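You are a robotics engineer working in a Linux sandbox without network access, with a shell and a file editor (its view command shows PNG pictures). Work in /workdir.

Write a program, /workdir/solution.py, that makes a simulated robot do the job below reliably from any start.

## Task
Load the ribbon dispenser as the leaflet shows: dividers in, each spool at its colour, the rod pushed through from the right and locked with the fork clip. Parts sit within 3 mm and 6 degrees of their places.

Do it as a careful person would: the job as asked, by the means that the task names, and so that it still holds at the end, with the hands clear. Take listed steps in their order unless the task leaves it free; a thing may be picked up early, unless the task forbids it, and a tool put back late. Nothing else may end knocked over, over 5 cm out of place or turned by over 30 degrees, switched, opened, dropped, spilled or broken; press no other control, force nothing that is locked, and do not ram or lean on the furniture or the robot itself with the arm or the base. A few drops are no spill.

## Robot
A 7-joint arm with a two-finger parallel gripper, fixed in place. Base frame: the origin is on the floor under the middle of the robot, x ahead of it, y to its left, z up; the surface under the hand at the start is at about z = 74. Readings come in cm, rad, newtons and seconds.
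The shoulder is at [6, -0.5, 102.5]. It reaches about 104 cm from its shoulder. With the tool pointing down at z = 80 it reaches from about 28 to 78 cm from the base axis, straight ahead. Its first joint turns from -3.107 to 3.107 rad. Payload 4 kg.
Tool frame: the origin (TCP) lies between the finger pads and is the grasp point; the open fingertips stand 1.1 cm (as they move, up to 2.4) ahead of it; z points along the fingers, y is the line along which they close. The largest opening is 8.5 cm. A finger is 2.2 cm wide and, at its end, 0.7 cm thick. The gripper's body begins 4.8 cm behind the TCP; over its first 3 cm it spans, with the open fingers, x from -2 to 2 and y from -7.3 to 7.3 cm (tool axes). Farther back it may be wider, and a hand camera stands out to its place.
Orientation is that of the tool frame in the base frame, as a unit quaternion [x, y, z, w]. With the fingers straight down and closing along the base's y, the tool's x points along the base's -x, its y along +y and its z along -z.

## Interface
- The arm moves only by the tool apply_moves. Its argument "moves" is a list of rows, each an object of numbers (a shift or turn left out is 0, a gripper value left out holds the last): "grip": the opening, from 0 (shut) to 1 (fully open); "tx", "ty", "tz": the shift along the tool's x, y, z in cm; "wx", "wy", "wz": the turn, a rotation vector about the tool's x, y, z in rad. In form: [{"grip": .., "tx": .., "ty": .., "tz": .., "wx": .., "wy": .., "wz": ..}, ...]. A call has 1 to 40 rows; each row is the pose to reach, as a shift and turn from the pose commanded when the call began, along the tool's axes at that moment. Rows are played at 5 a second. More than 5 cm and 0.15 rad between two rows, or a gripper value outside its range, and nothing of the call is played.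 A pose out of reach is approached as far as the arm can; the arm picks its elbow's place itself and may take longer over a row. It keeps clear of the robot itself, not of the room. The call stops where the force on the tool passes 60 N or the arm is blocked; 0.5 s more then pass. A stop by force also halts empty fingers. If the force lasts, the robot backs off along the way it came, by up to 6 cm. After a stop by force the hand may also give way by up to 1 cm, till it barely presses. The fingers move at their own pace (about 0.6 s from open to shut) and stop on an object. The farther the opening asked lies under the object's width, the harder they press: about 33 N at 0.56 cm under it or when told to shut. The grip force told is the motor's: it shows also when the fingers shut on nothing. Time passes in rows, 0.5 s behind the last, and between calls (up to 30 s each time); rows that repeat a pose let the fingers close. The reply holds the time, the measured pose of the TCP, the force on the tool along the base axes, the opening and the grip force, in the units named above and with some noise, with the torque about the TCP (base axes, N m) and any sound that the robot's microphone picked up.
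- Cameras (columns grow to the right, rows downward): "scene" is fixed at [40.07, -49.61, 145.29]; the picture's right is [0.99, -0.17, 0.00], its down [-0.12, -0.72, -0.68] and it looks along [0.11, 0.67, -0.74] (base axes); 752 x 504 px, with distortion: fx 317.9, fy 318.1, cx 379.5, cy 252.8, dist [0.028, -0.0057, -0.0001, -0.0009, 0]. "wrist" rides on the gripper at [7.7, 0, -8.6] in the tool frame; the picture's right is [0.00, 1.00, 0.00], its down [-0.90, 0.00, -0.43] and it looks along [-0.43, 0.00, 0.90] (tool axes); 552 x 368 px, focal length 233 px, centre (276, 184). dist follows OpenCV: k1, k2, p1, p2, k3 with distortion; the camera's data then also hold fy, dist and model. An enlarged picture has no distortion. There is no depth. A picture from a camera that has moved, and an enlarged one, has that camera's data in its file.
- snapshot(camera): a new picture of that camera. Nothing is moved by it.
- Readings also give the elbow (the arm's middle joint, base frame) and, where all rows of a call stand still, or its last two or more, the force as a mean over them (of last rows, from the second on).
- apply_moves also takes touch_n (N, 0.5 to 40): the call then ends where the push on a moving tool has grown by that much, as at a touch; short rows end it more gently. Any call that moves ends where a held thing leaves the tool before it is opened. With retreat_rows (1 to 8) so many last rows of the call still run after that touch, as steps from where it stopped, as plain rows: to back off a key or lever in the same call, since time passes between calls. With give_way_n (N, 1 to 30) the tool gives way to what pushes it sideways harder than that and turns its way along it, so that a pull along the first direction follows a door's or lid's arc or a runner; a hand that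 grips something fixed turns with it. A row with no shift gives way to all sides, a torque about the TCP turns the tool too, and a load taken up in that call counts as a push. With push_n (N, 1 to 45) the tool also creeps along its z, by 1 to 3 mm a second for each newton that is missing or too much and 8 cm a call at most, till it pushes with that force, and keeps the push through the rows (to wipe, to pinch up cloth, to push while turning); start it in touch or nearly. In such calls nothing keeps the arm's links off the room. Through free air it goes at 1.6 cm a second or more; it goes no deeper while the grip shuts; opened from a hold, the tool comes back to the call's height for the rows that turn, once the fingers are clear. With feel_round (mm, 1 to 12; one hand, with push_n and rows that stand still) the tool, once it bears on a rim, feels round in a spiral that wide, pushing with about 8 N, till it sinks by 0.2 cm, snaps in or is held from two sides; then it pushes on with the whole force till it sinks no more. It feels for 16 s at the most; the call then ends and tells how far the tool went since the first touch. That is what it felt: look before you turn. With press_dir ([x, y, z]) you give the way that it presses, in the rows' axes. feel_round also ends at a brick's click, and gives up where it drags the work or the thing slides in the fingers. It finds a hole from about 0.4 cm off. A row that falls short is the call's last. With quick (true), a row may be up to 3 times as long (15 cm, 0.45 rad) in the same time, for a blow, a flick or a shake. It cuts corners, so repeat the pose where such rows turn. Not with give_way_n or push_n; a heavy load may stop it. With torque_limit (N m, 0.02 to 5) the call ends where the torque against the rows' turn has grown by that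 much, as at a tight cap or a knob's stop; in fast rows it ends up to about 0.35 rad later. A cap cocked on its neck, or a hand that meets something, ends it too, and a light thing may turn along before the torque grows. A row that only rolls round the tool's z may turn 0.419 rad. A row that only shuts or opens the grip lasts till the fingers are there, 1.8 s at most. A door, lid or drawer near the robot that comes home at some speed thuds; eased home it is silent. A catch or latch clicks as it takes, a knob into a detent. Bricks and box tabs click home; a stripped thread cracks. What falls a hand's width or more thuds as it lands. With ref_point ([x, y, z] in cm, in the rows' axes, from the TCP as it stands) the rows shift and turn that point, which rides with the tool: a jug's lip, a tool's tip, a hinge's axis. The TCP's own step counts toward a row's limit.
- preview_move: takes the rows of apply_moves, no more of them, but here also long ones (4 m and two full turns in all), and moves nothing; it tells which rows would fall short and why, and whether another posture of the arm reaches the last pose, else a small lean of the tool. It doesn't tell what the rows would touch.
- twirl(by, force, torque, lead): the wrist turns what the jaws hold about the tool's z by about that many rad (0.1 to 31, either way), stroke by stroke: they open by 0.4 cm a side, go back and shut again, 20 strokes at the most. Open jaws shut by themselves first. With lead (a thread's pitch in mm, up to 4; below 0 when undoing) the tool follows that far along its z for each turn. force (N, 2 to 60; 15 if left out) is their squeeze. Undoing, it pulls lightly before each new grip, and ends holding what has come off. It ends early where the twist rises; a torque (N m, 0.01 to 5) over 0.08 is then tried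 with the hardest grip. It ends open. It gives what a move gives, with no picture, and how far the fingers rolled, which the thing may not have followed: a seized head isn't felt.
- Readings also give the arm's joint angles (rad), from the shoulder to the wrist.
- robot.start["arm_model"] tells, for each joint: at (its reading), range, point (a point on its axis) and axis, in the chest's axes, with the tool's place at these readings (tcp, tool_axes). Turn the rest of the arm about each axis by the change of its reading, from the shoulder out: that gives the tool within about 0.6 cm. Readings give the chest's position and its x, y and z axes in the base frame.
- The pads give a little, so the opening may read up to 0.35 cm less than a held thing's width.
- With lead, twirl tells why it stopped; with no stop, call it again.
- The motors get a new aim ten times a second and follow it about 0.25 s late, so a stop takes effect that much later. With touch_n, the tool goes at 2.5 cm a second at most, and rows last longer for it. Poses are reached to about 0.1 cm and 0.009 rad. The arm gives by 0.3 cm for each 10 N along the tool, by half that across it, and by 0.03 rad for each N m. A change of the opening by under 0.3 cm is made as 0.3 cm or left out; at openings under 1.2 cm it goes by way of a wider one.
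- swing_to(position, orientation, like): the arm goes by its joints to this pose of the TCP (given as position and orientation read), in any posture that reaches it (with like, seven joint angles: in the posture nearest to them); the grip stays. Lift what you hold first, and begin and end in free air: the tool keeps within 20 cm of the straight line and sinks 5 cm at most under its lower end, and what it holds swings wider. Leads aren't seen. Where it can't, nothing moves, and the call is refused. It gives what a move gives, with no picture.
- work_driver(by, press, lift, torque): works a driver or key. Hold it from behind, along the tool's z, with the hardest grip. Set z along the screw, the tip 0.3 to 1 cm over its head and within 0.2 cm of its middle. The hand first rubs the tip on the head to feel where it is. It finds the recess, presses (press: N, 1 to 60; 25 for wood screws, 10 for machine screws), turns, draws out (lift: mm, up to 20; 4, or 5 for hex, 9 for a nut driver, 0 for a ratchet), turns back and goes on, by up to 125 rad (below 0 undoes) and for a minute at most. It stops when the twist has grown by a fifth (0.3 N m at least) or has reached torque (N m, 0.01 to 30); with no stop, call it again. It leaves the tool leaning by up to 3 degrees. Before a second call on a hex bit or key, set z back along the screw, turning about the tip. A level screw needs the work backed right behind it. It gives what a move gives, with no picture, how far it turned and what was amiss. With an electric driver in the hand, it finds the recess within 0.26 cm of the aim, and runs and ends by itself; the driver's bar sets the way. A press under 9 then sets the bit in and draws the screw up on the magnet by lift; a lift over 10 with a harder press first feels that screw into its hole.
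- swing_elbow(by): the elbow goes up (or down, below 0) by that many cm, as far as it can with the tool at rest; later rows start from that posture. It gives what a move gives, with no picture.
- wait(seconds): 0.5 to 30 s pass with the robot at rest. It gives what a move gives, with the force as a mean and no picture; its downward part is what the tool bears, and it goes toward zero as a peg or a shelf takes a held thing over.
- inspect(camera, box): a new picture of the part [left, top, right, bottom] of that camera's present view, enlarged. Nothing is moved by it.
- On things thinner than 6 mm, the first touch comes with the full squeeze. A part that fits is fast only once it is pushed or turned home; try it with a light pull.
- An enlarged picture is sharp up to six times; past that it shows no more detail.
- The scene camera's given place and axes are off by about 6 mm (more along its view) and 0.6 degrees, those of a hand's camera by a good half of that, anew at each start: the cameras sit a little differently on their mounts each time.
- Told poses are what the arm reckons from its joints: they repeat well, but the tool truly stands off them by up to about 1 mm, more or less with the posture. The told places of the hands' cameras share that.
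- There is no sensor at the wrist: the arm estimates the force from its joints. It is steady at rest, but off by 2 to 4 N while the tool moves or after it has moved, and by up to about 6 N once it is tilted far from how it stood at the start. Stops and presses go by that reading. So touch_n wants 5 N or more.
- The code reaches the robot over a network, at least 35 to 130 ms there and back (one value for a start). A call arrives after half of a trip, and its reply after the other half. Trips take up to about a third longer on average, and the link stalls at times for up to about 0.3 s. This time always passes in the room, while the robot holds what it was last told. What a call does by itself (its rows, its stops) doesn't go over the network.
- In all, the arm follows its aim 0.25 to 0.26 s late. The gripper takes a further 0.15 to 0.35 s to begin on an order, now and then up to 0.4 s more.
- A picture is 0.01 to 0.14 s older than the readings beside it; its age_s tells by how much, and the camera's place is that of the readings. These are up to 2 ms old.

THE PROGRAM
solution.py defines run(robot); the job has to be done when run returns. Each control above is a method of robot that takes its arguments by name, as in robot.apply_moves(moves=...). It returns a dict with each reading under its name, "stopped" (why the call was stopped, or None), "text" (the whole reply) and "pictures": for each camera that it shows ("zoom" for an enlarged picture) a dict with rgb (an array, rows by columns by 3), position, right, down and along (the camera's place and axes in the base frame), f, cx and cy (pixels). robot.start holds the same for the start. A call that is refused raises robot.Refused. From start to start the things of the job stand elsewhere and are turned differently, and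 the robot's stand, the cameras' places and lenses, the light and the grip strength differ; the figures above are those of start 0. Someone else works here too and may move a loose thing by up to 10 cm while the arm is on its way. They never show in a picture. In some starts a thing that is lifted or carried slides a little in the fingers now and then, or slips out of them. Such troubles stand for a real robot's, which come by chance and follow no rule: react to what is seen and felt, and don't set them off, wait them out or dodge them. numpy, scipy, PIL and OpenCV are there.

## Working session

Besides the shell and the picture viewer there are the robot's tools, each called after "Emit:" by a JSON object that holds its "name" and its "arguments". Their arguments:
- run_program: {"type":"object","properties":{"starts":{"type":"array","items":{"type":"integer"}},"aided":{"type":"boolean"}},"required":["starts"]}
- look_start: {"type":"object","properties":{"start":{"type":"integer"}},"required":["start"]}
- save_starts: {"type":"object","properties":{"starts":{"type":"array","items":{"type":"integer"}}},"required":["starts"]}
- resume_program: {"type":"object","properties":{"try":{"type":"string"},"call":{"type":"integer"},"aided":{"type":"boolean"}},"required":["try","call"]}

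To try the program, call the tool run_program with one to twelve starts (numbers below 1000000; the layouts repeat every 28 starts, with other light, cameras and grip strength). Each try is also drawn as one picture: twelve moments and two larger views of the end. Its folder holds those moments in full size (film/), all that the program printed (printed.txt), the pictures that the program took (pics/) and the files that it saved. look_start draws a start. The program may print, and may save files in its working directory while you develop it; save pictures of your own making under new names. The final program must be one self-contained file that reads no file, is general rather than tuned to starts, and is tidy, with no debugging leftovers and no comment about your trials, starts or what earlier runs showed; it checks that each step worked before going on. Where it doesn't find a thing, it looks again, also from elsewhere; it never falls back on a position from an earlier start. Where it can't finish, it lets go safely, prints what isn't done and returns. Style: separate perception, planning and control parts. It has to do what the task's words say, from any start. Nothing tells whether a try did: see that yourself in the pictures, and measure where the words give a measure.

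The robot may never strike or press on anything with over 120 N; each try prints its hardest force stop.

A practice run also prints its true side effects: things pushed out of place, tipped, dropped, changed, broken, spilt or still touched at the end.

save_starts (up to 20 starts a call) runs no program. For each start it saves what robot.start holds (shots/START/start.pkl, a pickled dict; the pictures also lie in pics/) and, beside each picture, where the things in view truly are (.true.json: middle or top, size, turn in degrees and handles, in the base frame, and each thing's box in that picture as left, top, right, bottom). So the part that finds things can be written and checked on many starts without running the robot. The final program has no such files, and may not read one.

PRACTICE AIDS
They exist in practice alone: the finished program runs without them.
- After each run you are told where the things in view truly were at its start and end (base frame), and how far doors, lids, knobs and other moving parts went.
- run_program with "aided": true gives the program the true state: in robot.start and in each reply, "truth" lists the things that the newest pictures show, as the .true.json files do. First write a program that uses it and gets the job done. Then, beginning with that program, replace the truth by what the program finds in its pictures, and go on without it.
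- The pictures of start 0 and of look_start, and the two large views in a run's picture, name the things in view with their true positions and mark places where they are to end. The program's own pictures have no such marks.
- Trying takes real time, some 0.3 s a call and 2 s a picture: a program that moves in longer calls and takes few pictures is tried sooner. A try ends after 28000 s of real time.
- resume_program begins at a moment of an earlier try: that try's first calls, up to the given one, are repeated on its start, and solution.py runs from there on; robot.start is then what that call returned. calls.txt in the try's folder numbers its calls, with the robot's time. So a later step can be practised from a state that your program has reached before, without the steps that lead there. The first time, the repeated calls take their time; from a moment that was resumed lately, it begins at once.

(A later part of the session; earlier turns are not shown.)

```bash
cd /workdir && cat src/j_job.py src/i_look.py
```

```text
# --------------------------------------------------------------------------
# Control: the job
# --------------------------------------------------------------------------

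MOST_STEPS = 90
FEEL = 7  # N, the lightest touch that the arm tells from its own friction
OVERSHOOT = 0.8  # how far beyond a seat the hand aims, to end on a touch


class Loader:
    """Takes one part after the other to its seat in the dispenser."""

    def __init__(self, robot):
        self.arm, self.scene = Arm(robot), Scene()
        self.camera = Camera(robot, self.arm)
        self.lookout = Lookout(self.camera, self.arm, self.scene)
        self.grasp, self.misses, self.pressed, self.in_doubt = None, 0, False, True

    def step(self):
        """Do the next thing that the job needs. After a setback, that is to look the bench over."""
        scene = self.scene
        try:
            if self.in_doubt:
                self.check_hand()
                self.lookout.take_stock()
            elif scene.in_hand is not None:
                self.put(scene.in_hand)
            elif due_parts(scene) == [scene.clip] and clip_entered(scene) and not self.pressed:
                self.press_clip()
            else:
                self.pick(next_part(scene))
            self.in_doubt = False
        except Setback as setback:
            print(f"Looking again: {setback}.")
            self.in_doubt = True

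    def finish(self):
        """Set down what the hand still holds, and take the hand clear of the bench."""
        arm, scene = self.arm, self.scene
        self.check_hand()
        if scene.in_hand is not None:
            self.set_down(plan_put(scene, scene.in_hand, self.grasp, np.inf))
            scene.in_hand = None
            arm.grip(release_opening(self.grasp))
        arm.rise(scene.floor)
        arm.glide(raised(arm.aim, max(scene.floor + 10 - lowest(arm.aim), 0)))

    def check_hand(self):
        """Notice a part that has left the fingers, and open them if they are empty."""
        if self.scene.in_hand is not None and self.arm.width < self.grasp.width - 0.3:
            self.scene.in_hand = None
        if self.scene.in_hand is None:
            self.arm.load = None
            self.arm.rise(self.scene.floor)
            self.arm.grip(OPEN)

    # Taking a part

    def pick(self, part):
        arm, scene = self.arm, self.scene
        views = self.lookout.size_up(part)
        plan = plan_part(scene, part)
        if plan is None:
            raise Setback(f"the {part.name} cannot be reached")
        grasp, tool = plan.grasp, inv(part.pose) @ plan.pick
        arm.travel(raised(plan.pick, 4.5), scene.floor, grasp.opening)
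        views.append(self.camera.close_up(surround(part, 1.5)))
        self.lookout.measure(part, views, leeway(0.3, 0.3, 0.2, 0, 0, 2), shift(*part.middle))
        tool, entered = part.pose @ tool, rod_entered(scene) if part is scene.rod else None
        arm.glide(arm.steer(tool), touch=FEEL)
        if (arm.pose - tool)[2, 3] > 0.7:
            raise Setback(f"the fingers met something over the {part.name}")
        arm.grip(0)
        if abs(arm.width - grasp.width) > 0.3:
            arm.grip(grasp.opening)
            raise Setback(f"the fingers missed the {part.name}")
        part.pose, scene.in_hand, self.misses, self.pressed = None, part, 0, False
        self.hold(inv(grasp.tool), grasp)
        if entered is not None:
            self.draw_rod_out(entered)
        arm.rise(scene.floor)
        self.look_at_held()

    def hold(self, held, grasp):
        self.grasp = replace(grasp, tool=inv(held))
        self.arm.load = place(held, self.scene.in_hand.shape.corners)

    def look_at_held(self, *more_views):
        part, held = self.scene.in_hand, inv(self.grasp.tool)
        view = self.camera.close_up(surround(replace(part, pose=self.arm.pose @ held), 1.5))
        self.hold(self.lookout.measure_held(part, held, [*more_views, view]), self.grasp)
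        return view

    def draw_rod_out(self, entered):
        rod = self.arm.pose @ inv(self.grasp.tool)
        level = min((self.scene.rod_seat(ROD_LENGTH - entered) @ turned for turned in symmetries("rod")),
                    key=lambda T: angle_between(T[:3, 2], rod[:3, 2]))
        self.arm.glide(level @ self.grasp.tool, level @ shift(y=-entered - 1) @ self.grasp.tool, step=1.0)

    # Putting a part in its place

    def put(self, part):
        arm, scene = self.arm, self.scene
        target = plan_put(scene, part, self.grasp, self.misses)
        self.misses += 1
        if target.fixture is None:
            self.set_down(target)
            return self.let_go(part, target, target.pose)
        arm.travel(moved(target.pose, target.way * target.standoff) @ self.grasp.tool, scene.floor)
        seat = self.line_up(part, target)
        insert = {"divider": self.lower_divider, "spool": self.lower_spool,
                  "rod": self.push_rod, "clip": self.slide_clip}[part.kind]
        if insert(seat, target) or not self.back_out(seat, target):
            self.let_go(part, target, seat)

    def set_down(self, target):
        """Lower the held part till it touches the table."""
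        arm, tool = self.arm, target.pose @ self.grasp.tool
        arm.travel(raised(tool, self.scene.floor - lowest(tool, arm.load)), self.scene.floor)
        if arm.glide(raised(tool, target.standoff), touch=FEEL) == "done":
            arm.glide(raised(tool, -OVERSHOOT), step=0.4, touch=FEEL)

    def line_up(self, part, target):
        """Measure the held part and its fixture in the same pictures. Returns the part's seat."""
        wide = self.camera.close_up(surround(target.fixture, 1.0))
        close = self.look_at_held(wide)
        held = (part.shape, self.arm.pose @ inv(self.grasp.tool))
        slack = END_ON if part is self.scene.rod else NEAR_BY
        return self.lookout.measure_fixture(target.fixture, [wide, close], slack, [held]) @ target.pose

    def short_of(self, seat, way):
        """How far the held part is from its seat, along the way by which it enters."""
        return (self.arm.pose - seat @ self.grasp.tool)[:3, 3] @ way

    def slide_in(self, seat, way, start, tolerance, sideways):
        """Go along a way to the seat; where the part catches, lift it off and try a little aside."""
        arm, goal = self.arm, seat @ self.grasp.tool
        arm.glide(arm.steer(moved(goal, way * start)), touch=FEEL)
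        end, left = arm.steer(moved(goal, -OVERSHOOT * way)), np.inf
        offsets, offset = iter(sideways), np.zeros(3)
        while offset is not None:
            arm.glide(moved(end, offset), step=0.4, touch=FEEL)
            before, left = left, self.short_of(seat, way)
            if left < tolerance:
                return True
            if left > before - 0.15:
                back, offset = moved(arm.aim, 0.4 * way), next(offsets, None)
                if offset is not None:
                    arm.glide(back, moved(end, offset + way * ((back - end)[:3, 3] @ way)))
        return False

    def lower(self, seat, start, tolerance):
        across, along = seat[:3, 0], seat[:3, 1]
        sideways = [along * y for y in (0.15, -0.15, 0.3, -0.3)] + [across * x for x in (0.3, -0.3)]
        return self.slide_in(seat, EZ, start, tolerance, sideways)

    def lower_divider(self, seat, target):
        """A divider is seen edge on, so only the touch tells if it has slid down in the fingers."""
        depth = SIDE_TOP - FLOOR_Z if target.is_final else RACK_TOP - REST_FLOOR
        if self.lower(seat, depth + 0.9, depth - 0.4):
            return True
        slid = min(self.short_of(seat, EZ), depth)
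        self.hold(inv(self.grasp.tool) @ shift(z=-slid), self.grasp)
        return False

    def lower_spool(self, seat, target):
        return self.lower(seat, target.standoff - 0.9, 0.8)

    def push_rod(self, seat, target):
        across = self.scene.dispenser.pose[:3, 0]
        sideways = [0.2 * EZ, -0.2 * EZ, 0.2 * across, -0.2 * across]
        return self.slide_in(seat, -seat[:3, 1], target.standoff - 1, 0.3, sideways)

    def slide_clip(self, seat, target):
        """Lay the prongs against the end wall, then slide them down it into the guide."""
        arm, outward = self.arm, target.fixture.pose[:3, 1]
        over_guide = raised(seat @ self.grasp.tool, GUIDE_TOP - FLOOR_Z + 0.7)
        arm.glide(arm.steer(moved(raised(over_guide, 2), 0.5 * outward)), touch=FEEL)
        arm.glide(arm.steer(moved(over_guide, 0.5 * outward)), touch=FEEL)
        arm.glide(arm.steer(moved(over_guide, -0.2 * outward)), step=0.15, touch=5)
        arm.glide(raised(arm.aim, -self.short_of(seat, EZ) - OVERSHOOT), step=0.3, touch=12)
        return self.short_of(seat, EZ) < GUIDE_TOP - FLOOR_Z - 0.5

    def back_out(self, seat, target):
        """Take a part that does not go in out again. Returns whether it came."""
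        arm = self.arm
        return arm.glide(arm.steer(moved(seat, target.way * target.standoff) @ self.grasp.tool), step=1.5) == "done"

    def let_go(self, part, target, seat):
        """Open the fingers, take them off, and see that the part has stayed."""
        arm, scene = self.arm, self.scene
        stays_short = target.is_final and part.kind in ("rod", "clip")
        part.pose = moved(seat, target.way * max(self.short_of(seat, target.way), 0) * stays_short)
        tool, scene.in_hand = arm.pose, None
        arm.grip(release_opening(self.grasp))
        arm.rise(scene.floor)
        self.lookout.check(part, target.fixture, tool)
        if target.is_final and not scene.is_home(part) and not (part is scene.clip and clip_entered(scene)):
            raise Setback(f"the {part.name} is not in its seat")

    def press_clip(self):
        """Push the clip home with the fingertips on its head."""
        arm, clip = self.arm, self.scene.clip
        tool, self.pressed = plan_press(self.scene), True
        arm.travel(raised(tool, 1.0), self.scene.floor, 0)
        arm.glide(arm.steer(tool), step=0.3, touch=FEEL)
        arm.glide(raised(arm.aim, -clip_entered(self.scene) - 3), step=0.3, touch=35)
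        clip.pose = raised(clip.pose, (arm.pose - tool)[2, 3])
        arm.rise(self.scene.floor)
        self.lookout.check(clip, self.scene.dispenser, tool)


def run(robot):
    loader = Loader(robot)
    for _ in range(MOST_STEPS):
        if not loader.scene.is_done():
            loader.step()
    try:
        loader.finish()
    except Setback as setback:
        print(f"While leaving the bench: {setback}.")
    left = [part.name for part in loader.scene.parts if not loader.scene.is_home(part)]
    print("Not in place: " + ", ".join(left) + "." if left else "The dispenser is loaded and locked.")


# --------------------------------------------------------------------------
# Control: looking about the bench
# --------------------------------------------------------------------------

SEARCH_FLOOR = TABLE_Z + 14  # over things that are not known yet


class Camera:
    """The camera on the hand."""

    def __init__(self, robot, arm):
        self.robot, self.arm = robot, arm
        self.mount, self.gains, self.whole = CAMERA_MOUNT, None, None

    def _view(self, picture):
        if self.gains is None:
            self.gains = wood_gains(picture["rgb"])
        return View((picture["rgb"] * self.gains / 255).astype(np.float32), picture["f"],
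                    (picture["cx"] - 0.5, picture["cy"] - 0.5), self.arm.pose, self.arm.width, self.mount)

    def snapshot(self):
        self.whole = self._view(self.robot.snapshot(camera="wrist")["pictures"]["wrist"])
        return self.whole

    def close_up(self, points):
        """The part of the camera's view that shows these points, enlarged."""
        whole = self.whole
        whole = View(whole.image, whole.focal, whole.centre, self.arm.pose, self.arm.width, self.mount)
        pixels = np.clip(whole.project(points), 0, whole.size)
        low, high = pixels.min(0), pixels.max(0)
        share = max(*(high - low) / whole.size, whole.pixels_per_cm(points.mean(0)) / FINEST_SCALE, 0.2)
        if share > 0.9:
            return self.snapshot()
        half = share * whole.size / 2
        middle = np.clip((low + high) / 2, half, whole.size - half)
        zoom = self.robot.inspect(camera="wrist", box=np.r_[middle - half, middle + half].tolist())
        return self._view(zoom["pictures"]["zoom"])


class Lookout:
    """Takes the camera to where it sees best, and keeps the scene up to date."""

    def __init__(self, camera, arm, scene):
        self.camera, self.arm, self.scene = camera, arm, scene
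        self.overlooks = cycle(overlooks())
        self.side = -1  # changes with each fresh start, so that a glare does not blind it twice

    def look_from(self, tool, points):
        self.arm.travel(tool, self.scene.floor)
        return self.camera.close_up(points)

    def look_from_both_sides(self, points):
        floor = max(self.scene.floor, SEARCH_FLOOR)
        return [self.look_from(vantage(points.mean(0), 22, floor, self.arm.load, aside=aside), points)
                for aside in (-7.5, 7.5)]

    def overlook(self):
        if self.camera.whole is None:
            self.arm.swing(next(self.overlooks))
        else:
            self.arm.travel(next(self.overlooks), self.scene.floor)
        return self.camera.snapshot()

    def take_stock(self):
        """Find everything anew, apart from the part in the hand and those in their seats."""
        scene = self.scene
        for part in scene.parts:
            if not scene.is_home(part):
                part.pose = None
        self.side = -self.side
        views = [self.overlook(), self.overlook()]
        self.find_fixtures(views)
        for fixture in scene.fixtures:
            if fixture.pose is not None:
                self.look_over(fixture)
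        if scene.dispenser.pose is None or scene.bay_colours is None:
            raise Setback("the dispenser was not found")
        for part in scene.missing():
            self.find_stray(part, views)
        scene.bare_spots = bare_table(views, scene.on_bench)

    def find_fixtures(self, views):
        scene = self.scene
        if scene.leaflet.pose is None:
            scene.leaflet.shape = find_backdrop(views[0])
            scene.leaflet.pose = None if scene.leaflet.shape is None else np.eye(4)
        placed = [] if scene.leaflet.pose is None else [(scene.leaflet.shape, scene.leaflet.pose)]
        for fixture in scene.fixtures:
            fit = find_fixture(fixture.shape, views, placed, scene.on_bench)
            if fit.edges > LEAST_EDGES:
                placed.append((fixture.shape, fit.pose))
                scene.move(fixture, facing_like(fit.pose, fixture.pose))
            elif fixture is scene.dispenser:
                raise Setback("the dispenser was not found")
            else:
                fixture.pose = None

    def calibrate(self):
        """Measure where the camera sits on the hand, which way the dispenser faces, and its dots."""
        scene, dispenser, camera = self.scene, self.scene.dispenser, self.camera
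        others, points = scene.placed(dispenser), surround(dispenser, 1.5)
        views = [self.look_from(tool, points) for tool in ring_of_vantages(dispenser.middle, scene.floor)]
        pads = camera.close_up(place(self.arm.pose, pads_shape(self.arm.width).point * 1.1))
        fits = [fit_shape(DISPENSER, dispenser.pose @ turn(EZ, a), views, ON_TABLE, others) for a in (0, 180)]
        rough = max(fits, key=lambda fit: dots_shown(views, fit.pose)).pose
        mount, T = calibrate_mount(camera.mount, rough, views, others, [pads])
        colours = bay_colours(views, T)
        if judge(DISPENSER, T, views, others).edges < 0.5 or colours is None:
            dispenser.pose = None
            raise Setback("the dispenser could not be measured")
        camera.mount, dispenser.pose, scene.bay_colours = mount, T, colours

    def look_over(self, fixture):
        """Measure a fixture from close by, and find the missing parts that sit in it."""
        scene = self.scene
        if fixture is scene.dispenser and scene.bay_colours is None:
            return self.calibrate()
        views = self.look_from_both_sides(surround(fixture, 2.5))
        for _ in range(2):
            fit = fit_shape(fixture.shape, fixture.pose, views, ON_TABLE, scene.placed(fixture))
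            scene.move(fixture, fit.pose)
            for part in scene.missing():
                found = find_seated(part, scene.seats(fixture, part), views, scene.placed())
                if is_convincing(part, found):
                    part.pose = found.pose
        if fit.edges < LEAST_EDGES:
            if fixture is scene.dispenser:
                raise Setback("the dispenser is not where it was")
            fixture.pose = None

    def find_stray(self, part, overviews):
        scene = self.scene
        explained = [cover(view, scene.placed(), 0.2, part.tone) for view in overviews]
        spots = [point for point, _ in sightings(overviews, part.tone, explained, 0.5) if scene.on_bench(point)]
        for near in spots[:3]:
            reach = 2 * part.shape.radius if part.kind == "rod" else part.shape.radius + 3
            views = self.look_from_both_sides(near + reach * np.r_[np.eye(3)[:2], -np.eye(3)[:2]])
            for group in attitudes(part.kind):
                fit = find_loose(part.shape, part.tone, group, views, near, scene.placed())
                if is_convincing(part, fit) and abs(clearance(part.shape, fit.pose, scene.placed())) < 0.5:
                    part.pose = grounded(part.shape, fit, views, scene.placed()).pose
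                    return

    def measure(self, part, views, slack, frame=None):
        """Take a part's pose from new views, the last of which has to show it well."""
        others = self.scene.placed(part)
        fit = fit_shape(part.shape, part.pose, views, slack, others, frame)
        if not is_convincing(part, fit) or not is_convincing(part, judge(part.shape, fit.pose, views[-1:], others)):
            part.pose = None
            raise Setback(f"the {part.name} is not where it should be")
        part.pose = grounded(part.shape, fit, views, others).pose

    def size_up(self, part):
        """Measure a part from both sides, before its grasp is chosen. Returns the views."""
        views = [self.look_from(vantage(part.middle, 17, self.scene.floor, aside=aside * self.side), surround(part, 1.5))
                 for aside in (-5, 6)]
        self.measure(part, views, slack_of(part, 0.8, 8))
        return views

    def check(self, part, fixture, tool):
        """Look at a part that the hand has just left at this tool pose, and at what it sits in."""
        scene, T = self.scene, part.pose
        if part is scene.rod and fixture is scene.dispenser:
            views = self.look_from_both_sides(surround(fixture, 2.5))
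        else:
            aside = vantage(place(tool, (0, 0, 2)), 17, scene.floor, like=tool, aside=5 * self.side)
            views = [self.look_from(aside, surround(part, 1.5))]
        if fixture is not None:
            part.pose = self.measure_fixture(fixture, views, NEAR_BY) @ T
        self.measure(part, views, SLACK_IN_SEAT[part.kind] if fixture is scene.dispenser else slack_of(part, 0.6, 8))

    def measure_held(self, part, held, views):
        """Where a part sits in the tool's frame; as a rule the pads leave it free only in their plane."""
        tool = views[-1].tool
        pivot = tool @ shift(z=finger_reach(self.arm.width) - 0.8)
        fit = fit_shape(part.shape, tool @ held, views, SLACK_IN_HAND[part.kind], frame=pivot)
        if fit.edges < 0.5:
            askew = fit_shape(part.shape, fit.pose, views, SLACK_IN_HAND[part.kind] + ASKEW, frame=pivot)
            fit = askew if askew.edges > fit.edges + 0.1 else fit
        if not is_convincing(part, fit):
            raise Setback(f"the {part.name} does not sit in the fingers as it should")
        return inv(tool) @ fit.pose

    def measure_fixture(self, fixture, views, slack, hiders=()):
        """Take a fixture's pose from new views. Returns how it has changed."""
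        fit = fit_shape(fixture.shape, fixture.pose, views, slack, [*self.scene.placed(fixture), *hiders])
        if fit.edges < LEAST_EDGES:
            raise Setback(f"the {fixture.name} is not where it was")
        return self.scene.move(fixture, fit.pose)
```

```bash
cd /workdir && cat runs/018_start27/log.txt | cut -c1-170 | tail -n +150 | head -90; echo ------; grep -n "rod" runs/018_start18/log.txt | head -5; awk '/^pick.*rod/{f=1} f' runs/018_start18/log.txt | cut -c1-170 | head -45
```

```text
put @245 t346 rod
   fit#139 measure_held rod [83, 84] d [0.10 -0.01 -0.13 | 0.0 -2.2 0.0] e0.65 t0.97 s0.50
   fit#140 measure_fixture dispenser [83, 84] d [0.01 0.02 -0.01 | -0.0 0.0 -0.1] e0.67 t0.56 s0.56
   glide @251 touch off [ -1.84 -17.94   0.21] F [0.5, 0.3, -0.7] 
   glide @252 touch off [ -1.83 -17.93   0.19] F [0.5, 1.2, -1.3] 
   glide @254 touch off [ -1.82 -17.63   0.1 ] F [-0.2, -0.8, -0.3] 
   glide @255 touch off [ -1.82 -17.65   0.09] F [0.9, -0.4, -1.2] 
   glide @257 touch off [ -1.71 -17.4    0.05] F [1.3, 0.8, -1.3] 
   glide @258 touch off [ -1.63 -16.84   0.04] F [0.0, 1.0, -1.0] 
   glide @259 touch off [ -1.69 -16.79   0.17] F [0.6, 0.2, -0.9] 
   glide @261 touch off [ -1.68 -16.76   0.14] F [0.4, -0.9, -1.3] 
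   glide @263 touch off [ -1.6  -16.74   0.04] F [1.4, 0.7, -0.7] 
put @264 t372 rod
   fit#141 measure_held rod [85, 86] d [-0.02 0.01 0.09 | 0.0 -1.9 0.1] e0.67 t0.98 s0.50
   fit#142 measure_fixture dispenser [85, 86] d [-0.04 -0.05 -0.01 | -0.0 0.0 -0.0] e0.60 t0.45 s0.46
   glide @270 touch off [ -1.65 -16.63   0.11] F [0.8, -0.1, -0.7] 
   glide @271 touch off [ -1.63 -16.63   0.08] F [0.8, 1.3, -1.3] 
   glide @273 touch off [ -1.7  -16.31   0.1 ] F [-0.2, -0.5, -0.7] 
   glide @274 touch off [ -1.68 -16.28   0.08] F [0.1, 0.3, -0.9] 
   glide @276 touch off [ -1.61 -16.1    0.07] F [-0.3, 0.7, -1.6] 
   glide @277 touch off [ -1.64 -15.85   0.04] F [0.9, 1.1, -0.4] 
   glide @278 touch off [ -1.64 -15.53   0.1 ] F [0.1, 0.9, -1.1] 
   glide @279 touch off [ -1.64 -15.5    0.04] F [1.3, 0.3, -0.7] 
   glide @281 touch off [ -1.58 -15.5    0.15] F [0.6, 0.8, -1.3] 
   glide @283 touch off [ -1.55 -15.24   0.16] F [0.4, 0.4, -1.1] 
   glide @284 touch off [ -1.53 -15.22   0.11] F [1.2, -0.6, -0.6] 
put @285 t400 rod
let_go @288 t411 lean 18 left [0.02 0.15 -0.04 | 1.2 -0.7 0.4]
   fit#143 measure rod [87] d [-0.07 0.25 -0.35 | -2.9 -0.0 1.2] e0.75 t0.96 s1.00
pick @292 t415 rod
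   fit#145 measure rod [88, 89] d [0.02 0.63 -0.08 | -1.0 -0.0 -1.1] e0.47 t0.74 s0.97
   plan w2.4 o4.0 c0.0 tool [58.42 24.50 78.39 lean 12 final True cpu 0.1
   fit#147 measure rod [88, 89, 90] d [0.15 -0.01 0.00 | 0.0 -0.0 -0.7] e0.37 t0.67 s0.98
SETBACK @299 the rod is not where it should be
take_stock @301 t431 
   find_fixture dispenser #151 [65.21 7.99 73.94 | 0.0 0.0 -6.1] e0.67 t0.53 s1.00
   find_fixture rack #155 [78.12 4.96 73.99 | 0.0 0.0 177.2] e0.68 t0.97 s0.53
   find_fixture spool_rest #159 [49.36 13.59 73.95 | 0.0 0.0 19.7] e0.55 t0.97 s0.98
   find_fixture rod_rest #163 [45.44 -12.18 73.99 | 0.0 0.0 162.7] e0.64 t0.96 s0.72
   fit#164 look_over dispenser [93, 94] d [-0.04 -0.04 -0.03 | 0.0 0.0 -0.2] e0.75 t0.82 s0.52
   fit#165 look_over dispenser [93, 94] d [0.00 -0.01 -0.01 | 0.0 0.0 -0.0] e0.74 t0.83 s0.52
   fit#166 look_over rack [95, 96] d [0.01 0.10 -0.16 | 0.0 0.0 0.0] e0.64 t0.96 s1.00
   fit#167 look_over rack [95, 96] d [0.00 0.00 -0.02 | 0.0 0.0 -0.0] e0.65 t0.96 s1.00
   fit#168 look_over spool_rest [97, 98] d [-0.09 0.12 -0.04 | 0.0 0.0 -0.1] e0.66 t0.99 s1.00
   fit#169 look_over spool_rest [97, 98] d [0.00 -0.00 -0.03 | 0.0 0.0 -0.0] e0.67 t0.99 s1.00
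   fit#170 look_over rod_rest [99, 100] d [0.08 0.05 -0.04 | 0.0 0.0 0.1] e0.58 t0.99 s1.00
   fit#171 look_over rod_rest [99, 100] d [0.00 -0.00 -0.02 | 0.0 0.0 -0.0] e0.59 t0.99 s1.00
   find_loose rod #178 [63.88 -58.04 74.01 | 0.1 0.5 -100.8] e0.28 t0.69 s1.00
   find_loose rod #185 [68.33 -58.05 73.35 | -16.4 -19.9 101.2] e0.33 t0.70 s1.00
   find_loose rod #192 [75.13 5.32 74.93 | -0.7 -1.8 -2.6] e0.29 t0.40 s0.93
   find_loose rod #199 [75.60 2.68 75.32 | -1.1 -8.7 165.5] e0.14 t0.50 s0.98
   find_loose rod #206 [58.32 26.35 74.92 | -2.0 1.3 -5.4] e0.58 t0.91 s1.00
   find_loose clip #214 [73.31 14.57 74.53 | 85.2 7.8 14.5] e0.72 t1.00 s1.00
pick @337 t487 rod
   fit#216 measure rod [109, 110] d [-0.04 0.01 -0.27 | 0.0 -0.0 -0.1] e0.52 t0.95 s1.00
   plan w2.4 o4.0 c0.0 tool [58.16 24.22 77.08 lean 16 final True cpu 0.1
   fit#218 measure rod [109, 110, 111] d [-0.08 0.01 -0.21 | -0.0 -0.0 0.0] e0.46 t0.96 s1.00
SETBACK @344 the rod is not where it should be
take_stock @346 t501 
   find_fixture dispenser #222 [65.17 8.15 73.94 | 0.0 0.0 -6.0] e0.60 t0.45 s0.98
   find_fixture rack #226 [78.10 4.93 74.00 | 0.0 0.0 177.3] e0.69 t0.97 s0.54
   find_fixture spool_rest #230 [49.22 13.77 74.00 | 0.0 0.0 19.8] e0.65 t0.98 s0.85
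   find_fixture rod_rest #234 [45.79 -10.80 73.99 | 0.0 0.0 160.5] e0.52 t0.93 s0.80
   fit#235 look_over dispenser [114, 115] d [0.04 -0.19 -0.02 | 0.0 0.0 -0.3] e0.72 t0.82 s0.52
   fit#236 look_over dispenser [114, 115] d [0.00 -0.01 -0.01 | 0.0 0.0 0.1] e0.72 t0.82 s0.51
   fit#237 look_over rack [116, 117] d [0.02 0.04 -0.20 | 0.0 0.0 -0.1] e0.60 t0.96 s1.00
   fit#238 look_over rack [116, 117] d [0.00 -0.00 -0.03 | 0.0 0.0 0.0] e0.62 t0.96 s1.00
   fit#239 look_over spool_rest [118, 119] d [-0.01 -0.04 -0.05 | 0.0 0.0 -0.1] e0.65 t0.99 s1.00
   fit#240 look_over spool_rest [118, 119] d [0.00 -0.01 -0.05 | 0.0 0.0 0.0] e0.68 t0.99 s1.00
   fit#241 look_over rod_rest [120, 121] d [-0.03 0.12 -0.01 | 0.0 0.0 1.6] e0.45 t0.95 s1.00
   fit#242 look_over rod_rest [120, 121] d [-0.00 -0.00 -0.01 | 0.0 0.0 0.2] e0.44 t0.95 s1.00
   find_loose rod #249 [23.75 77.08 75.34 | -1.3 0.2 0.6] e0.22 t0.59 s1.00
   find_loose rod #256 [22.99 74.46 74.62 | -13.1 0.1 -2.1] e0.28 t0.57 s1.00
   find_loose rod #263 [76.10 6.96 74.81 | -0.7 -0.3 13.5] e0.28 t0.47 s0.85
   find_loose rod #270 [76.35 7.21 74.83 | -8.2 0.1 15.1] e0.29 t0.39 s0.94
   find_loose rod #277 [53.21 60.49 76.65 | -0.6 0.4 90.0] e0.49 t0.16 s1.00
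   find_loose rod #284 [52.08 59.41 77.18 | -16.3 12.4 -85.0] e0.44 t0.14 s1.00
   find_loose clip #291 [73.28 14.55 74.41 | 85.6 8.5 13.6] e0.69 t1.00 s1.00
SETBACK @382 the rod was not found
take_stock @383 t568 
   find_fixture dispenser #296 [65.21 7.91 73.99 | 0.0 0.0 -6.2] e0.69 t0.49 s1.00
   find_fixture rack #300 [78.12 4.89 74.00 | 0.0 0.0 177.1] e0.68 t0.97 s0.52
   find_fixture spool_rest #304 [49.31 13.67 73.99 | 0.0 0.0 19.8] e0.71 t0.98 s0.92
   find_fixture rod_rest #308 [45.82 -10.82 73.98 | 0.0 0.0 162.6] e0.61 t0.95 s1.00
   fit#309 look_over dispenser [132, 133] d [-0.05 0.07 -0.07 | 0.0 0.0 -0.1] e0.73 t0.83 s0.51
   fit#310 look_over dispenser [132, 133] d [-0.00 -0.00 -0.02 | 0.0 0.0 0.0] e0.72 t0.83 s0.51
   fit#311 look_over rack [134, 135] d [0.02 0.01 -0.14 | 0.0 0.0 0.1] e0.61 t0.96 s1.00
   fit#312 look_over rack [134, 135] d [0.00 0.00 -0.02 | 0.0 0.0 0.0] e0.61 t0.96 s1.00
   fit#313 look_over spool_rest [136, 137] d [-0.06 0.04 -0.05 | 0.0 0.0 -0.1] e0.66 t0.99 s1.00
   fit#314 look_over spool_rest [136, 137] d [0.00 -0.00 -0.03 | 0.0 0.0 0.0] e0.67 t0.99 s1.00
------
6:   find_fixture rod_rest #15 [50.26 -21.91 74.00 | 0.0 0.0 0.3] e0.46 t0.77 s0.93
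22:   fit#55 look_over rod_rest [10, 11] d [-0.32 -0.12 0.01 | 0.0 0.0 -0.4] e0.28 t0.91 s1.00
23:   fit#56 look_over rod_rest [10, 11] d [0.00 0.00 0.01 | 0.0 0.0 0.0] e0.28 t0.91 s1.00
24:   find_loose rod #63 [60.38 -40.83 77.08 | -1.7 -1.2 84.7] e0.25 t0.69 s1.00
25:   find_loose rod #70 [60.58 -40.40 76.96 | -12.1 -8.2 73.8] e0.24 t0.65 s1.00
pick @253 t352 rod
   fit#205 measure rod [95, 96] d [-0.04 0.04 -0.02 | -0.2 -0.0 0.0] e0.71 t0.83 s1.00
   plan w2.4 o4.0 c0.0 tool [58.10 -7.05 78.11 lean 18 final True cpu 0.1
   fit#206 measure rod [95, 96, 97] d [-0.00 0.00 -0.01 | 0.0 0.0 0.0] e0.68 t0.86 s1.00
   fit#207 measure_held rod [98] d [-0.14 0.00 0.30 | -0.0 2.7 -0.6] e0.79 t0.99 s1.00
put @264 t368 rod
   fit#208 measure_held rod [99, 100] d [0.03 -0.00 -0.07 | 0.0 0.2 0.3] e0.53 t0.98 s0.50
   fit#209 measure_fixture dispenser [99, 100] d [-0.02 -0.02 -0.15 | 0.0 0.0 0.2] e0.46 t0.42 s0.40
   glide @270 touch off [  0.35 -17.98   0.  ] F [0.7, 0.0, 0.7] 
   glide @271 touch off [  0.38 -17.88  -0.08] F [1.4, -0.9, 0.3] 
   glide @273 touch off [  0.37 -17.72  -0.14] F [2.6, 1.7, 0.4] 
   glide @274 touch off [  0.41 -17.51  -0.07] F [1.6, -1.6, 0.4] 
   glide @275 touch off [  0.36 -17.46  -0.1 ] F [2.1, 1.9, 0.1] 
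   glide @277 touch off [  0.35 -16.97  -0.09] F [1.8, -1.0, 0.3] 
   glide @278 touch off [  0.34 -16.92  -0.16] F [1.6, -0.7, -0.1] 
   glide @280 touch off [  0.35 -16.88  -0.16] F [3.8, 0.5, 0.2] 
   glide @282 touch off [  0.33 -16.72  -0.1 ] F [1.6, 0.0, 1.6] 
   glide @283 touch off [  0.38 -16.69  -0.16] F [3.3, -0.5, 0.5] 
put @284 t394 rod
   fit#210 measure_held rod [101, 102] d [0.29 -0.04 -0.45 | 0.0 0.2 0.0] e0.62 t0.96 s0.50
   fit#211 measure_fixture dispenser [101, 102] d [0.25 0.02 0.36 | 0.0 0.0 -0.6] e0.47 t0.44 s0.35
   glide @290 touch off [  0.19 -17.13  -0.03] F [0.7, 0.2, 0.7] 
   glide @291 touch off [  0.22 -16.77   0.02] F [1.3, -0.3, -0.5] 
   glide @292 touch off [  0.21 -14.71  -0.04] F [3.7, -0.8, 0.0] 
   glide @293 touch off [ 0.12 -0.42  0.35] F [1.9, -0.9, 0.8] 
let_go @293 t414 lean 21 left [-0.04 0.37 0.41 | -0.2 0.3 -0.1]
   fit#212 measure_fixture dispenser [103, 104] d [-0.11 -0.41 -0.16 | 0.0 0.0 0.9] e0.50 t0.53 s0.50
   fit#213 measure rod [103, 104] d [-0.00 0.17 0.00 | 0.0 -0.0 -0.0] e0.19 t0.03 s0.74
SETBACK @299 the rod is not where it should be
take_stock @300 t424 
   find_fixture dispenser #217 [59.41 25.26 73.99 | 0.0 0.0 1.1] e0.71 t0.53 s1.00
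   find_fixture rack #221 [72.44 21.22 73.98 | 0.0 0.0 0.1] e0.64 t0.96 s0.59
   find_fixture spool_rest #225 [42.24 29.09 73.97 | -0.0 -0.0 -178.3] e0.52 t0.97 s0.71
   find_fixture rod_rest #229 [52.30 1.24 73.99 | 0.0 0.0 35.8] e0.58 t0.94 s1.00
   fit#230 look_over dispenser [107, 108] d [-0.06 0.03 -0.09 | 0.0 0.0 0.1] e0.68 t0.77 s0.50
   find_seated rod #234 [59.80 11.13 77.84 | 0.3 0.0 2.7] e0.48 t0.48 s1.00
   fit#235 look_over dispenser [107, 108] d [0.00 0.02 -0.03 | 0.0 0.0 0.0] e0.68 t0.78 s0.51
   find_seated rod #239 [59.80 11.13 77.85 | 0.2 0.0 2.7] e0.48 t0.48 s1.00
   fit#240 look_over rack [109, 110] d [0.00 0.02 -0.18 | 0.0 0.0 -0.1] e0.64 t0.97 s1.00
   fit#241 look_over rack [109, 110] d [0.00 0.00 -0.03 | 0.0 0.0 -0.0] e0.64 t0.97 s1.00
   fit#242 look_over spool_rest [111, 112] d [-0.09 0.04 -0.12 | 0.0 0.0 0.1] e0.58 t0.98 s1.00
   fit#243 look_over spool_rest [111, 112] d [0.01 0.05 -0.09 | 0.0 0.0 0.0] e0.62 t0.98 s1.00
   fit#244 look_over rod_rest [113, 114] d [-0.10 0.01 -0.01 | 0.0 0.0 0.4] e0.50 t0.97 s1.00
   fit#245 look_over rod_rest [113, 114] d [0.00 -0.00 -0.01 | 0.0 0.0 -0.0] e0.50 t0.97 s1.00
   find_loose rod #252 [58.74 -44.56 74.88 | -2.9 1.5 -57.1] e0.10 t0.59 s1.00
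```

```bash
cd /workdir && cat src/b_shapes.py src/f_scene.py src/h_arm.py
```

```text
# --------------------------------------------------------------------------
# The things of the job and the hand, as shapes
#
# Every shape has z up and y along the rod's line. The dispenser's origin is
# on the table under its middle dot, and its y points from the end that takes
# the rod (the leaflet's right) to the end with the guide for the clip.
# --------------------------------------------------------------------------

TABLE_Z = 74.0
COLOURS = ("red", "yellow", "green", "blue", "pink")
PITCH = 2.825
FLOOR_Z, HOLE_Z, WALL_TOP, GUIDE_TOP, SIDE_TOP = 1.45, 4.0, 5.8, 4.0, 2.94
WALL_IN, WALL_OUT, GUIDE_IN = 6.865, 7.645, 8.2
BAY_Y = [PITCH * k for k in (2, 1, 0, -1, -2)]
SLOT_Y = [PITCH * k for k in (1.5, 0.5, -0.5, -1.5)]
FLOOR_DOTS, FRONT_DOTS = [(0, FLOOR_Z + 0.05)], [(-3.965, 0.95), (-3.43, 2.165)]  # x and z
RACK_Y = [4.5 * k for k in (-2, -1, 0, 1, 2)]
REST_FLOOR, RACK_TOP, ROD_REST_Z = 0.57, 1.72, 2.45
DIVIDER_TOP, SPOOL_SEAT_Z, SPOOL_REST_Z = 5.32, 3.95, 3.05
SPOOL_RADIUS, SPOOL_HALF = 2.465, 1.11
KNOB_RADIUS, KNOB_LENGTH, ROD_LENGTH = 1.18, 2.5, 17.5
CLIP_HEAD, CLIP_BLADE, CLIP_Y = 1.6, 4.68, 7.9


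def dispenser_shape():
    wall = mirrored([(3.38, FLOOR_Z), (3.38, SIDE_TOP), (1.39, WALL_TOP)])
    block = mirrored([(1.17, FLOOR_Z), (1.17, 2.64), (1.1, SIDE_TOP)])
    solids = [box(-4.49, 4.49, -9.8, 10.3, 0.3, 0.89, "dark"),
              box(-3.38, 3.38, -WALL_OUT, 8.92, 0.89, FLOOR_Z, "white")]
    lines = []
    for s in (-1, 1):
        solids += [prism(wall, 1, s * WALL_IN, s * WALL_OUT, "white"),
                   box(s * 2.985, s * 3.38, -WALL_IN, WALL_IN, FLOOR_Z, SIDE_TOP, "white"),
                   box(s * 0.875, s * 2.085, GUIDE_IN, 8.59, FLOOR_Z, GUIDE_TOP, "white"),
                   box(s * 1.55, s * 2.085, WALL_OUT, GUIDE_IN, FLOOR_Z, GUIDE_TOP - 0.1, "white")]
        solids += [prism([(y + a, b) for a, b in block], 0, s * 2.59, s * 2.985, "white")
                   for y in BAY_Y]
        lines += ring(1, s * WALL_OUT, s, (0, HOLE_Z), 0.58)
        lines += ring(1, s * WALL_IN, -s, (0, HOLE_Z), 0.58)
    for y in BAY_Y:
        lines += ring(2, FLOOR_Z + 0.02, 1, (0, y), 0.74)
        lines += ring(2, 0.91, 1, (-3.965, y), 0.47)
        lines += ring(0, -3.4, -1, (y, 2.165), 0.57)
    return Shape(solids, lines, step=0.3)


def divider_shape():
    foot = mirrored([(2.68, 0), (2.9, 0.25), (2.9, 1.44), (1.18, 3.32)])
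    solids = [prism(foot, 1, -0.185, 0.185, "black"),
              box(-1.18, 1.18, -0.185, 0.185, 3.32, DIVIDER_TOP, "black")]
    lines = [e for s in (-1, 1) for e in ring(1, s * 0.185, s, (0, 2.52), 0.67)]
    return Shape(solids, lines, step=0.12)


def spool_shape(colour):
    solids = [cone(1, -0.935, 0.935, 2.355, 2.355, colour)]
    lines = []
    for s in (-1, 1):
        solids.append(cone(1, s * 0.935, s * SPOOL_HALF, SPOOL_RADIUS, SPOOL_RADIUS, "mixed"))
        for radius in (0.635, 1.1, 1.885):
            lines += ring(1, s * SPOOL_HALF, s, (0, 0), radius)
    shape = Shape(solids, lines, step=0.25)
    on_label = np.abs(np.hypot(shape.skin[:, 0], shape.skin[:, 2]) - 1.5) < 0.3
    shape.skin_tone[on_label] = colour
    return shape


def rod_shape():
    knob = [(-KNOB_LENGTH, 1.03), (-2.35, KNOB_RADIUS), (-0.15, KNOB_RADIUS), (0, 1.03)]
    shaft = [(0, 0.5), (14.87, 0.5), (15.34, 0.285), (16.12, 0.285)]
    point = [(16.12, 0.5), (16.44, 0.5), (ROD_LENGTH, 0.13)]
    return Shape([cone(1, a, b, ra, rb, tone, n=20)
                  for profile, tone in ((knob, "black"), (shaft, "metal"), (point, "metal"))
                  for (a, ra), (b, rb) in zip(profile, profile[1:])], step=0.18)


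def clip_shape():
    prong = [(0.365, -1.83), (1.47, -1.83), (1.47, -4.4), (1.28, -CLIP_BLADE),
             (0.645, -CLIP_BLADE), (0.365, -4.2)]
    solids = [box(-1.47, 1.47, -0.58, 0.58, 0, CLIP_HEAD, "orange"),
              box(-1.47, 1.47, -0.21, 0.21, -1.83, 0, "orange")]
    solids += [prism([(s * a, b) for a, b in prong], 1, -0.21, 0.21, "orange") for s in (-1, 1)]
    return Shape(solids, step=0.15)


def rack_shape():
    ends = [-11.17] + [y + s * 0.31 for y in RACK_Y for s in (-1, 1)] + [11.17]
    return Shape([box(-3.57, 3.57, -11.17, 11.17, 0, REST_FLOOR, "grey")]
                 + [box(-2.48, 2.48, a, b, REST_FLOOR, RACK_TOP, "grey")
                    for a, b in zip(ends[::2], ends[1::2])], step=0.4)


def spool_rest_shape():
    return Shape([box(-2.58, 2.58, -13.5, 13.5, 0, REST_FLOOR, "grey")]
                 + [box(s * 1.84, s * 2.58, -13.5, 13.5, REST_FLOOR, 1.18, "grey")
                    for s in (-1, 1)], step=0.4)


def rod_rest_shape():
    solids = [box(-1.97, 1.97, -6.8, 6.8, 0, REST_FLOOR, "grey")]
    for s in (-1, 1):
        solids.append(box(-0.65, 0.65, s * 5.46, s * 6.8, REST_FLOOR, ROD_REST_Z - 0.45, "grey"))
        solids += [box(t * 0.65, t * 1.97, s * 5.46, s * 6.8, REST_FLOOR, 2.6, "grey") for t in (-1, 1)]
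    return Shape(solids, step=0.4)


def finger_reach(width):
    """How far the fingertips stand ahead of the TCP at this opening."""
    return float(np.sqrt(5.75 ** 2 - (width / 2 - 0.57) ** 2)) - 3.33


def link(a, b, half_thickness, half_width):
    along = unit(np.subtract(b, a)) * half_thickness
    across = np.array([-along[1], along[0]])
    a, b = a - along, b + along
    return prism([a + across, b + across, b - across, a - across], 0, -half_width, half_width, "hand")


def finger_solids(width):
    tip, h = finger_reach(width), width / 2
    solids = []
    for s in (-1, 1):
        back = [(s * (h + a), tip - b) for a, b in ((0.65, 0.6), (1.2, 1.0), (1.4, 3.75), (0.65, 3.75))]
        knuckle, elbow = (s * (h + 0.75), tip - 4.45), (s * (h + 2.55), tip - 5.0)
        solids += [box(-1.09, 1.09, s * h, s * (h + 0.65), tip - 3.75, tip, "hand"), prism(back, 0, -0.8, 0.8, "hand"),
                   link((s * 1.32, -7.75), knuckle, 0.6, 1.95), link(knuckle, elbow, 0.65, 1.35),
                   link(elbow, (s * (5.6 + h / 7), -6.3 - h / 2), 0.7, 1.35)]
    return solids + [box(-3.4, 3.4, -3.8, 3.8, -10, -6.05, "hand")]


@lru_cache(maxsize=None)
def _hand_shapes(width):
    body = [cone(2, -13, -8.2, 4.2, 3.8, "hand", n=12), cone(2, -31, -13, 4.8, 4.7, "hand", n=12),
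            box(3.0, 9.7, -1.8, 1.8, -12.2, -8.2, "hand"), box(-7.3, -3.0, -1.8, 1.8, -13, -8, "hand"),
            box(3.0, 7.5, -4.7, 4.7, -16.5, -13.5, "hand")]
    return Shape(finger_solids(width), step=0.3), Shape(body, step=1.0)


def fingers_shape(width):
    return _hand_shapes(round(min(max(width, 0.0), 8.5), 1))[0]


def hand_body_shape():
    return _hand_shapes(8.5)[1]


def pads_shape(width):
    """The edges of the two pads that the hand's camera sees sharply."""
    tip, h = finger_reach(width), width / 2 - 0.025 - 0.006 * (width - 5)
    corner = tip - 0.24
    lines = []
    for s in (-1, 1):
        ends = [((-1.08, s * h, tip - 0.8), (-1.08, s * h, tip - 3.2)),
                ((1.08, s * h, tip - 0.8), (1.08, s * h, tip - 3.2)),
                ((-0.5, s * h, tip + 0.09), (0.5, s * h, tip + 0.09)),
                ((1.08, s * (h + 0.15), corner), (1.08, s * (h + 0.55), corner)),
                ((1.08, s * (h + 0.645), corner - 0.3), (1.08, s * (h + 0.645), corner - 0.8))]
        lines += [(np.array(a), np.array(b), EX, EX, True) for a, b in ends]
    return Shape([box(-1, 1, -1, 1, -31, -30, "hand")], lines, step=0.08)


def clearance(shape, T, placed, limit=1.0):
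    """About how far a placed shape keeps from the table and from the others, up to a limit."""
    points = place(T, shape.cloud)
    gaps = [points[:, 2].min() - TABLE_Z, limit]
    for other, U in placed:
        if np.linalg.norm(place(T, shape.middle) - place(U, other.middle)) < shape.radius + other.radius + limit:
            gaps += [other.nearest(place(inv(U), points), limit),
                     shape.nearest(place(inv(T) @ U, other.cloud), limit)]
    return float(min(gaps))


DISPENSER, DIVIDER, ROD, CLIP = dispenser_shape(), divider_shape(), rod_shape(), clip_shape()
RACK, SPOOL_REST, ROD_REST = rack_shape(), spool_rest_shape(), rod_rest_shape()
SPOOLS = {colour: spool_shape(colour) for colour in COLOURS}


# --------------------------------------------------------------------------
# What is known of the bench
# --------------------------------------------------------------------------

HOME_WITHIN = {"divider": 0.45, "spool": 0.45, "rod": 0.25, "clip": 0.3}


class Setback(Exception):
    """A step did not go as planned; the bench has to be looked over again."""


@dataclass(eq=False)
class Thing:
    name: str
    kind: str
    shape: Shape
    tone: str = "mixed"
    pose: np.ndarray = None

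    @property
    def middle(self):
        return place(self.pose, self.shape.middle)


class Scene:
    def __init__(self):
        self.dispenser = Thing("dispenser", "fixture", DISPENSER)
        self.rack = Thing("divider rest", "fixture", RACK)
        self.spool_rest = Thing("spool rest", "fixture", SPOOL_REST)
        self.rod_rest = Thing("rod rest", "fixture", ROD_REST)
        self.leaflet = Thing("leaflet", "fixture", None)
        self.dividers = [Thing("divider", "divider", DIVIDER, "black") for _ in SLOT_Y]
        self.spools = {c: Thing(c + " spool", "spool", SPOOLS[c], c) for c in COLOURS}
        self.rod = Thing("rod", "rod", ROD, "black")
        self.clip = Thing("clip", "clip", CLIP, "orange")
        self.fixtures = [self.dispenser, self.rack, self.spool_rest, self.rod_rest]
        self.parts = [*self.dividers, *self.spools.values(), self.rod, self.clip]
        self.bay_colours = None
        self.in_hand = None
        self.bare_spots = np.zeros((0, 3))

    def placed(self, *but):
        return [(thing.shape, thing.pose) for thing in [*self.fixtures, self.leaflet, *self.parts]
                if thing.pose is not None and thing not in but]

    def missing(self):
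        return [part for part in self.parts if part.pose is None and part is not self.in_hand]

    @property
    def floor(self):
        """The height above which the hand and its load are clear of everything on the bench."""
        return 1.5 + max([place(T, shape.corners)[:, 2].max() for shape, T in self.placed(self.leaflet)]
                         + [TABLE_Z + WALL_TOP])

    def on_bench(self, point):
        """Does a point lie ahead of the robot, within its reach and in front of the leaflet?"""
        back = np.inf if self.leaflet.pose is None else self.leaflet.shape.low[0]
        return 25 < point[0] < back and np.hypot(*point[:2]) < 88

    def rod_seat(self, back=0.0):
        return self.dispenser.pose @ shift(0, -WALL_OUT - back, HOLE_Z)

    def clip_seat(self, above=0.0):
        return self.dispenser.pose @ shift(0, CLIP_Y, FLOOR_Z + CLIP_BLADE + above)

    def homes(self, part):
        """The seats in the dispenser in which a part may end."""
        if self.dispenser.pose is None or self.bay_colours is None:
            return []
        if part.kind == "divider":
            return [self.dispenser.pose @ shift(0, y, FLOOR_Z) for y in SLOT_Y]
        if part.kind == "spool":
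            return [self.dispenser.pose @ shift(0, BAY_Y[self.bay_colours.index(part.tone)], SPOOL_SEAT_Z)]
        return [self.rod_seat() if part is self.rod else self.clip_seat()]

    def is_home(self, part):
        return any(sits_in(part, seat, HOME_WITHIN[part.kind], 7) for seat in self.homes(part))

    def is_done(self):
        return all(self.is_home(part) for part in self.parts)

    def vacant(self, seats, part):
        """Those of the seats that no other part of this kind sits in."""
        return [seat for seat in seats if not any(sits_in(other, seat, 1.3, 15) for other in self.parts
                                                  if other.kind == part.kind and other is not part)]

    def seats(self, fixture, part):
        """The vacant poses in which a part may be found in a fixture."""
        local = []
        if fixture is self.dispenser:
            local = {"divider": [shift(0, y, FLOOR_Z) for y in SLOT_Y],
                     "spool": [shift(0, y, SPOOL_SEAT_Z) for y in BAY_Y],
                     "rod": [shift(0, -WALL_OUT - back, HOLE_Z) for back in np.arange(0, 13, 0.8)],
                     "clip": [shift(0, CLIP_Y, FLOOR_Z + CLIP_BLADE + above) for above in (0, 1, 2)]}[part.kind]
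        elif (fixture, part.kind) == (self.rack, "divider"):
            local = [shift(x, y, REST_FLOOR) for y in RACK_Y for x in (0, -1, 1)]
        elif (fixture, part.kind) == (self.spool_rest, "spool"):
            local = [shift(0, y, SPOOL_REST_Z) for y in np.arange(-12.8, 13, 0.8)]
        elif (fixture, part.kind) == (self.rod_rest, "rod"):
            local = [turn(EZ, a) @ shift(0, y, ROD_REST_Z) for a in (0, 180) for y in (-7, -8, -9)]
        return self.vacant([fixture.pose @ T for T in local], part)

    def move(self, fixture, T):
        """Take a new pose for a fixture, and with it for the parts at home in it. Returns the change."""
        change = np.eye(4) if fixture.pose is None else T @ inv(fixture.pose)
        for part in self.parts:
            if fixture is self.dispenser and self.is_home(part):
                part.pose = change @ part.pose
        fixture.pose = T
        return change

    def in_dispenser(self, part):
        x, y, z = place(inv(self.dispenser.pose), part.middle)
        return abs(x) < 3.5 and abs(y) < 9


def sits_in(part, seat, within, degrees):
    """Does a part lie in this seat, whichever way round it may do so?"""
    if part.pose is None:
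        return False
    T = inv(seat) @ part.pose
    axes = [1] if part.kind in ("spool", "rod") else [1, 2]
    return (np.linalg.norm(place(T, part.shape.middle) - part.shape.middle) < within
            and all(abs(T[k, k]) > np.cos(np.radians(degrees)) for k in axes)
            and {"spool": 1, "rod": T[1, 1]}.get(part.kind, T[2, 2]) > 0)


def rod_entered(scene):
    """How far the rod's tip stands in the dispenser's first hole, or None if it is elsewhere."""
    if scene.rod.pose is not None:
        T = inv(scene.dispenser.pose) @ scene.rod.pose
        if T[1, 1] > 0.9:
            outside = (-WALL_OUT - T[1, 3]) / T[1, 1]
            x, _, z = place(T, (0, outside, 0))
            if np.hypot(x, z - HOLE_Z) < 0.6 and -1 < outside < ROD_LENGTH - 0.3:
                return ROD_LENGTH - outside
    return None


def clip_entered(scene):
    """How far the clip stands above its seat with its prongs in the guide, or None."""
    if scene.clip.pose is not None:
        T = inv(scene.clip_seat()) @ scene.clip.pose
        x, y, z = place(T, (0, 0, -CLIP_BLADE))
        if T[2, 2] > 0.96 and abs(x) < 0.4 and abs(y) < 0.3 and z + CLIP_BLADE < GUIDE_TOP - FLOOR_Z - 0.15:
            return z + CLIP_BLADE
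    return None


# --------------------------------------------------------------------------
# Control: the arm and its fingers
# --------------------------------------------------------------------------

class Arm:
    """Moves the tool through poses of the base frame and keeps track of the commanded one."""

    def __init__(self, robot):
        self.robot = robot
        self.reading = robot.start
        self.aim = self.pose
        self.load = None  # points of the held part, in the tool's frame

    @property
    def pose(self):
        return pose(Rotation.from_quat(self.reading["orientation"]).as_matrix(), self.reading["position"])

    @property
    def width(self):
        return self.reading["width"]

    def _call(self, control, **arguments):
        try:
            self.reading = control(**arguments)
        except self.robot.Refused as refusal:
            raise Setback(f"the robot refused: {refusal}") from refusal

    def _rows(self, poses, step):
        rows, last = [], self.aim
        for T in poses:
            change = difference(inv(last) @ T)
            count = 1 + int(max(np.linalg.norm(change[:3]) / step, np.linalg.norm(change[3:]) / 0.145))
            if np.abs(change).max() > 1e-4:
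                rows += [last @ nudge(change * k / count) for k in range(1, count + 1)]
            last = T
        return rows

    def glide(self, *poses, opening=None, step=4.5, touch=None):
        """Go through the poses in straight lines. Returns "done", "touch" or "short"."""
        rows = self._rows(poses, step) + [poses[-1]]
        grip = {} if opening is None else {"grip": float(min(opening / OPEN, 1))}
        guard = {} if touch is None else {"touch_n": touch}
        for first in range(0, len(rows), 40):
            batch, start = rows[first:first + 40], self.aim
            moves = [dict(zip(("tx", "ty", "tz", "wx", "wy", "wz"), map(float, difference(inv(start) @ T))), **grip)
                     for T in batch]
            self._call(self.robot.apply_moves, moves=moves, **guard)
            stopped = self.reading["stopped"] or ""
            if "as much as was asked" in stopped:
                self.aim = self._reached([start] + batch, stopped)
                return "touch"
            if stopped or "out of reach" in self.reading["text"]:
                self.aim = self.pose
                if "left the tool" in stopped:
                    self.load = None
                    raise Setback("the part slipped out of the fingers")
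                return "short"
            self.aim = batch[-1]
        return "done"

    def _reached(self, line, stopped):
        """After a touch the commanded pose lies on the rows' line, as far along as the tool got."""
        row = int(re.search(r"row (\d+)", stopped).group(1))
        poses = [a @ nudge(difference(inv(a) @ b) * s)
                 for a, b in list(zip(line, line[1:]))[max(row - 5, 0):row] for s in np.linspace(0, 1, 21)]
        return min(poses, key=lambda T: np.linalg.norm((T - self.pose)[:3, 3]))

    def grip(self, opening):
        """Open or shut the fingers where the tool stands."""
        if opening > self.width:
            self.load = None
        self.glide(self.aim, opening=opening)

    def swing(self, goal):
        """Go by the joints to the upright-elbow posture of a pose."""
        angles, _ = posture(goal)
        if angles is None:
            raise Setback("a pose is out of reach")
        self._call(self.robot.swing_to, position=goal[:3, 3].tolist(), like=angles.tolist(),
                   orientation=Rotation.from_matrix(goal[:3, :3]).as_quat().tolist())
        arrived = np.linalg.norm((self.pose - goal)[:3, 3]) < 0.5
        self.aim = goal if arrived else self.pose

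    def steer(self, goal):
        """The pose to command so that the tool, which friction holds a little off its aim, gets to the goal."""
        return pose(goal[:3, :3] @ self.pose[:3, :3].T @ self.aim[:3, :3], goal[:3, 3] + (self.aim - self.pose)[:3, 3])

    def rise(self, floor):
        """Go straight up, gently at first, till the hand and its load are above the floor."""
        height = floor - lowest(self.aim, self.load)
        if height > 0.1:
            self.glide(raised(self.aim, min(height, 1)), raised(self.aim, height), step=1.5)

    def travel(self, goal, floor, opening=None):
        """Go over everything lower than the floor to a pose; under the floor, go by touch."""
        *over, _ = route(self.aim, goal, floor, self.load)
        if self.glide(*over, opening=opening) != "done":
            self.rise(floor + 9)
            self.swing(raised(goal, max(floor + 9 - lowest(goal, self.load), 0)))
            if self.glide(over[-1], opening=opening) != "done":
                raise Setback("the arm did not get there")
        self.aim = moved(self.aim, 0.3 * (self.pose - self.aim)[:3, 3])
        if over[-1][2, 3] > goal[2, 3] and self.glide(goal, touch=9) != "done":
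            raise Setback("the hand met something on its way down")
```

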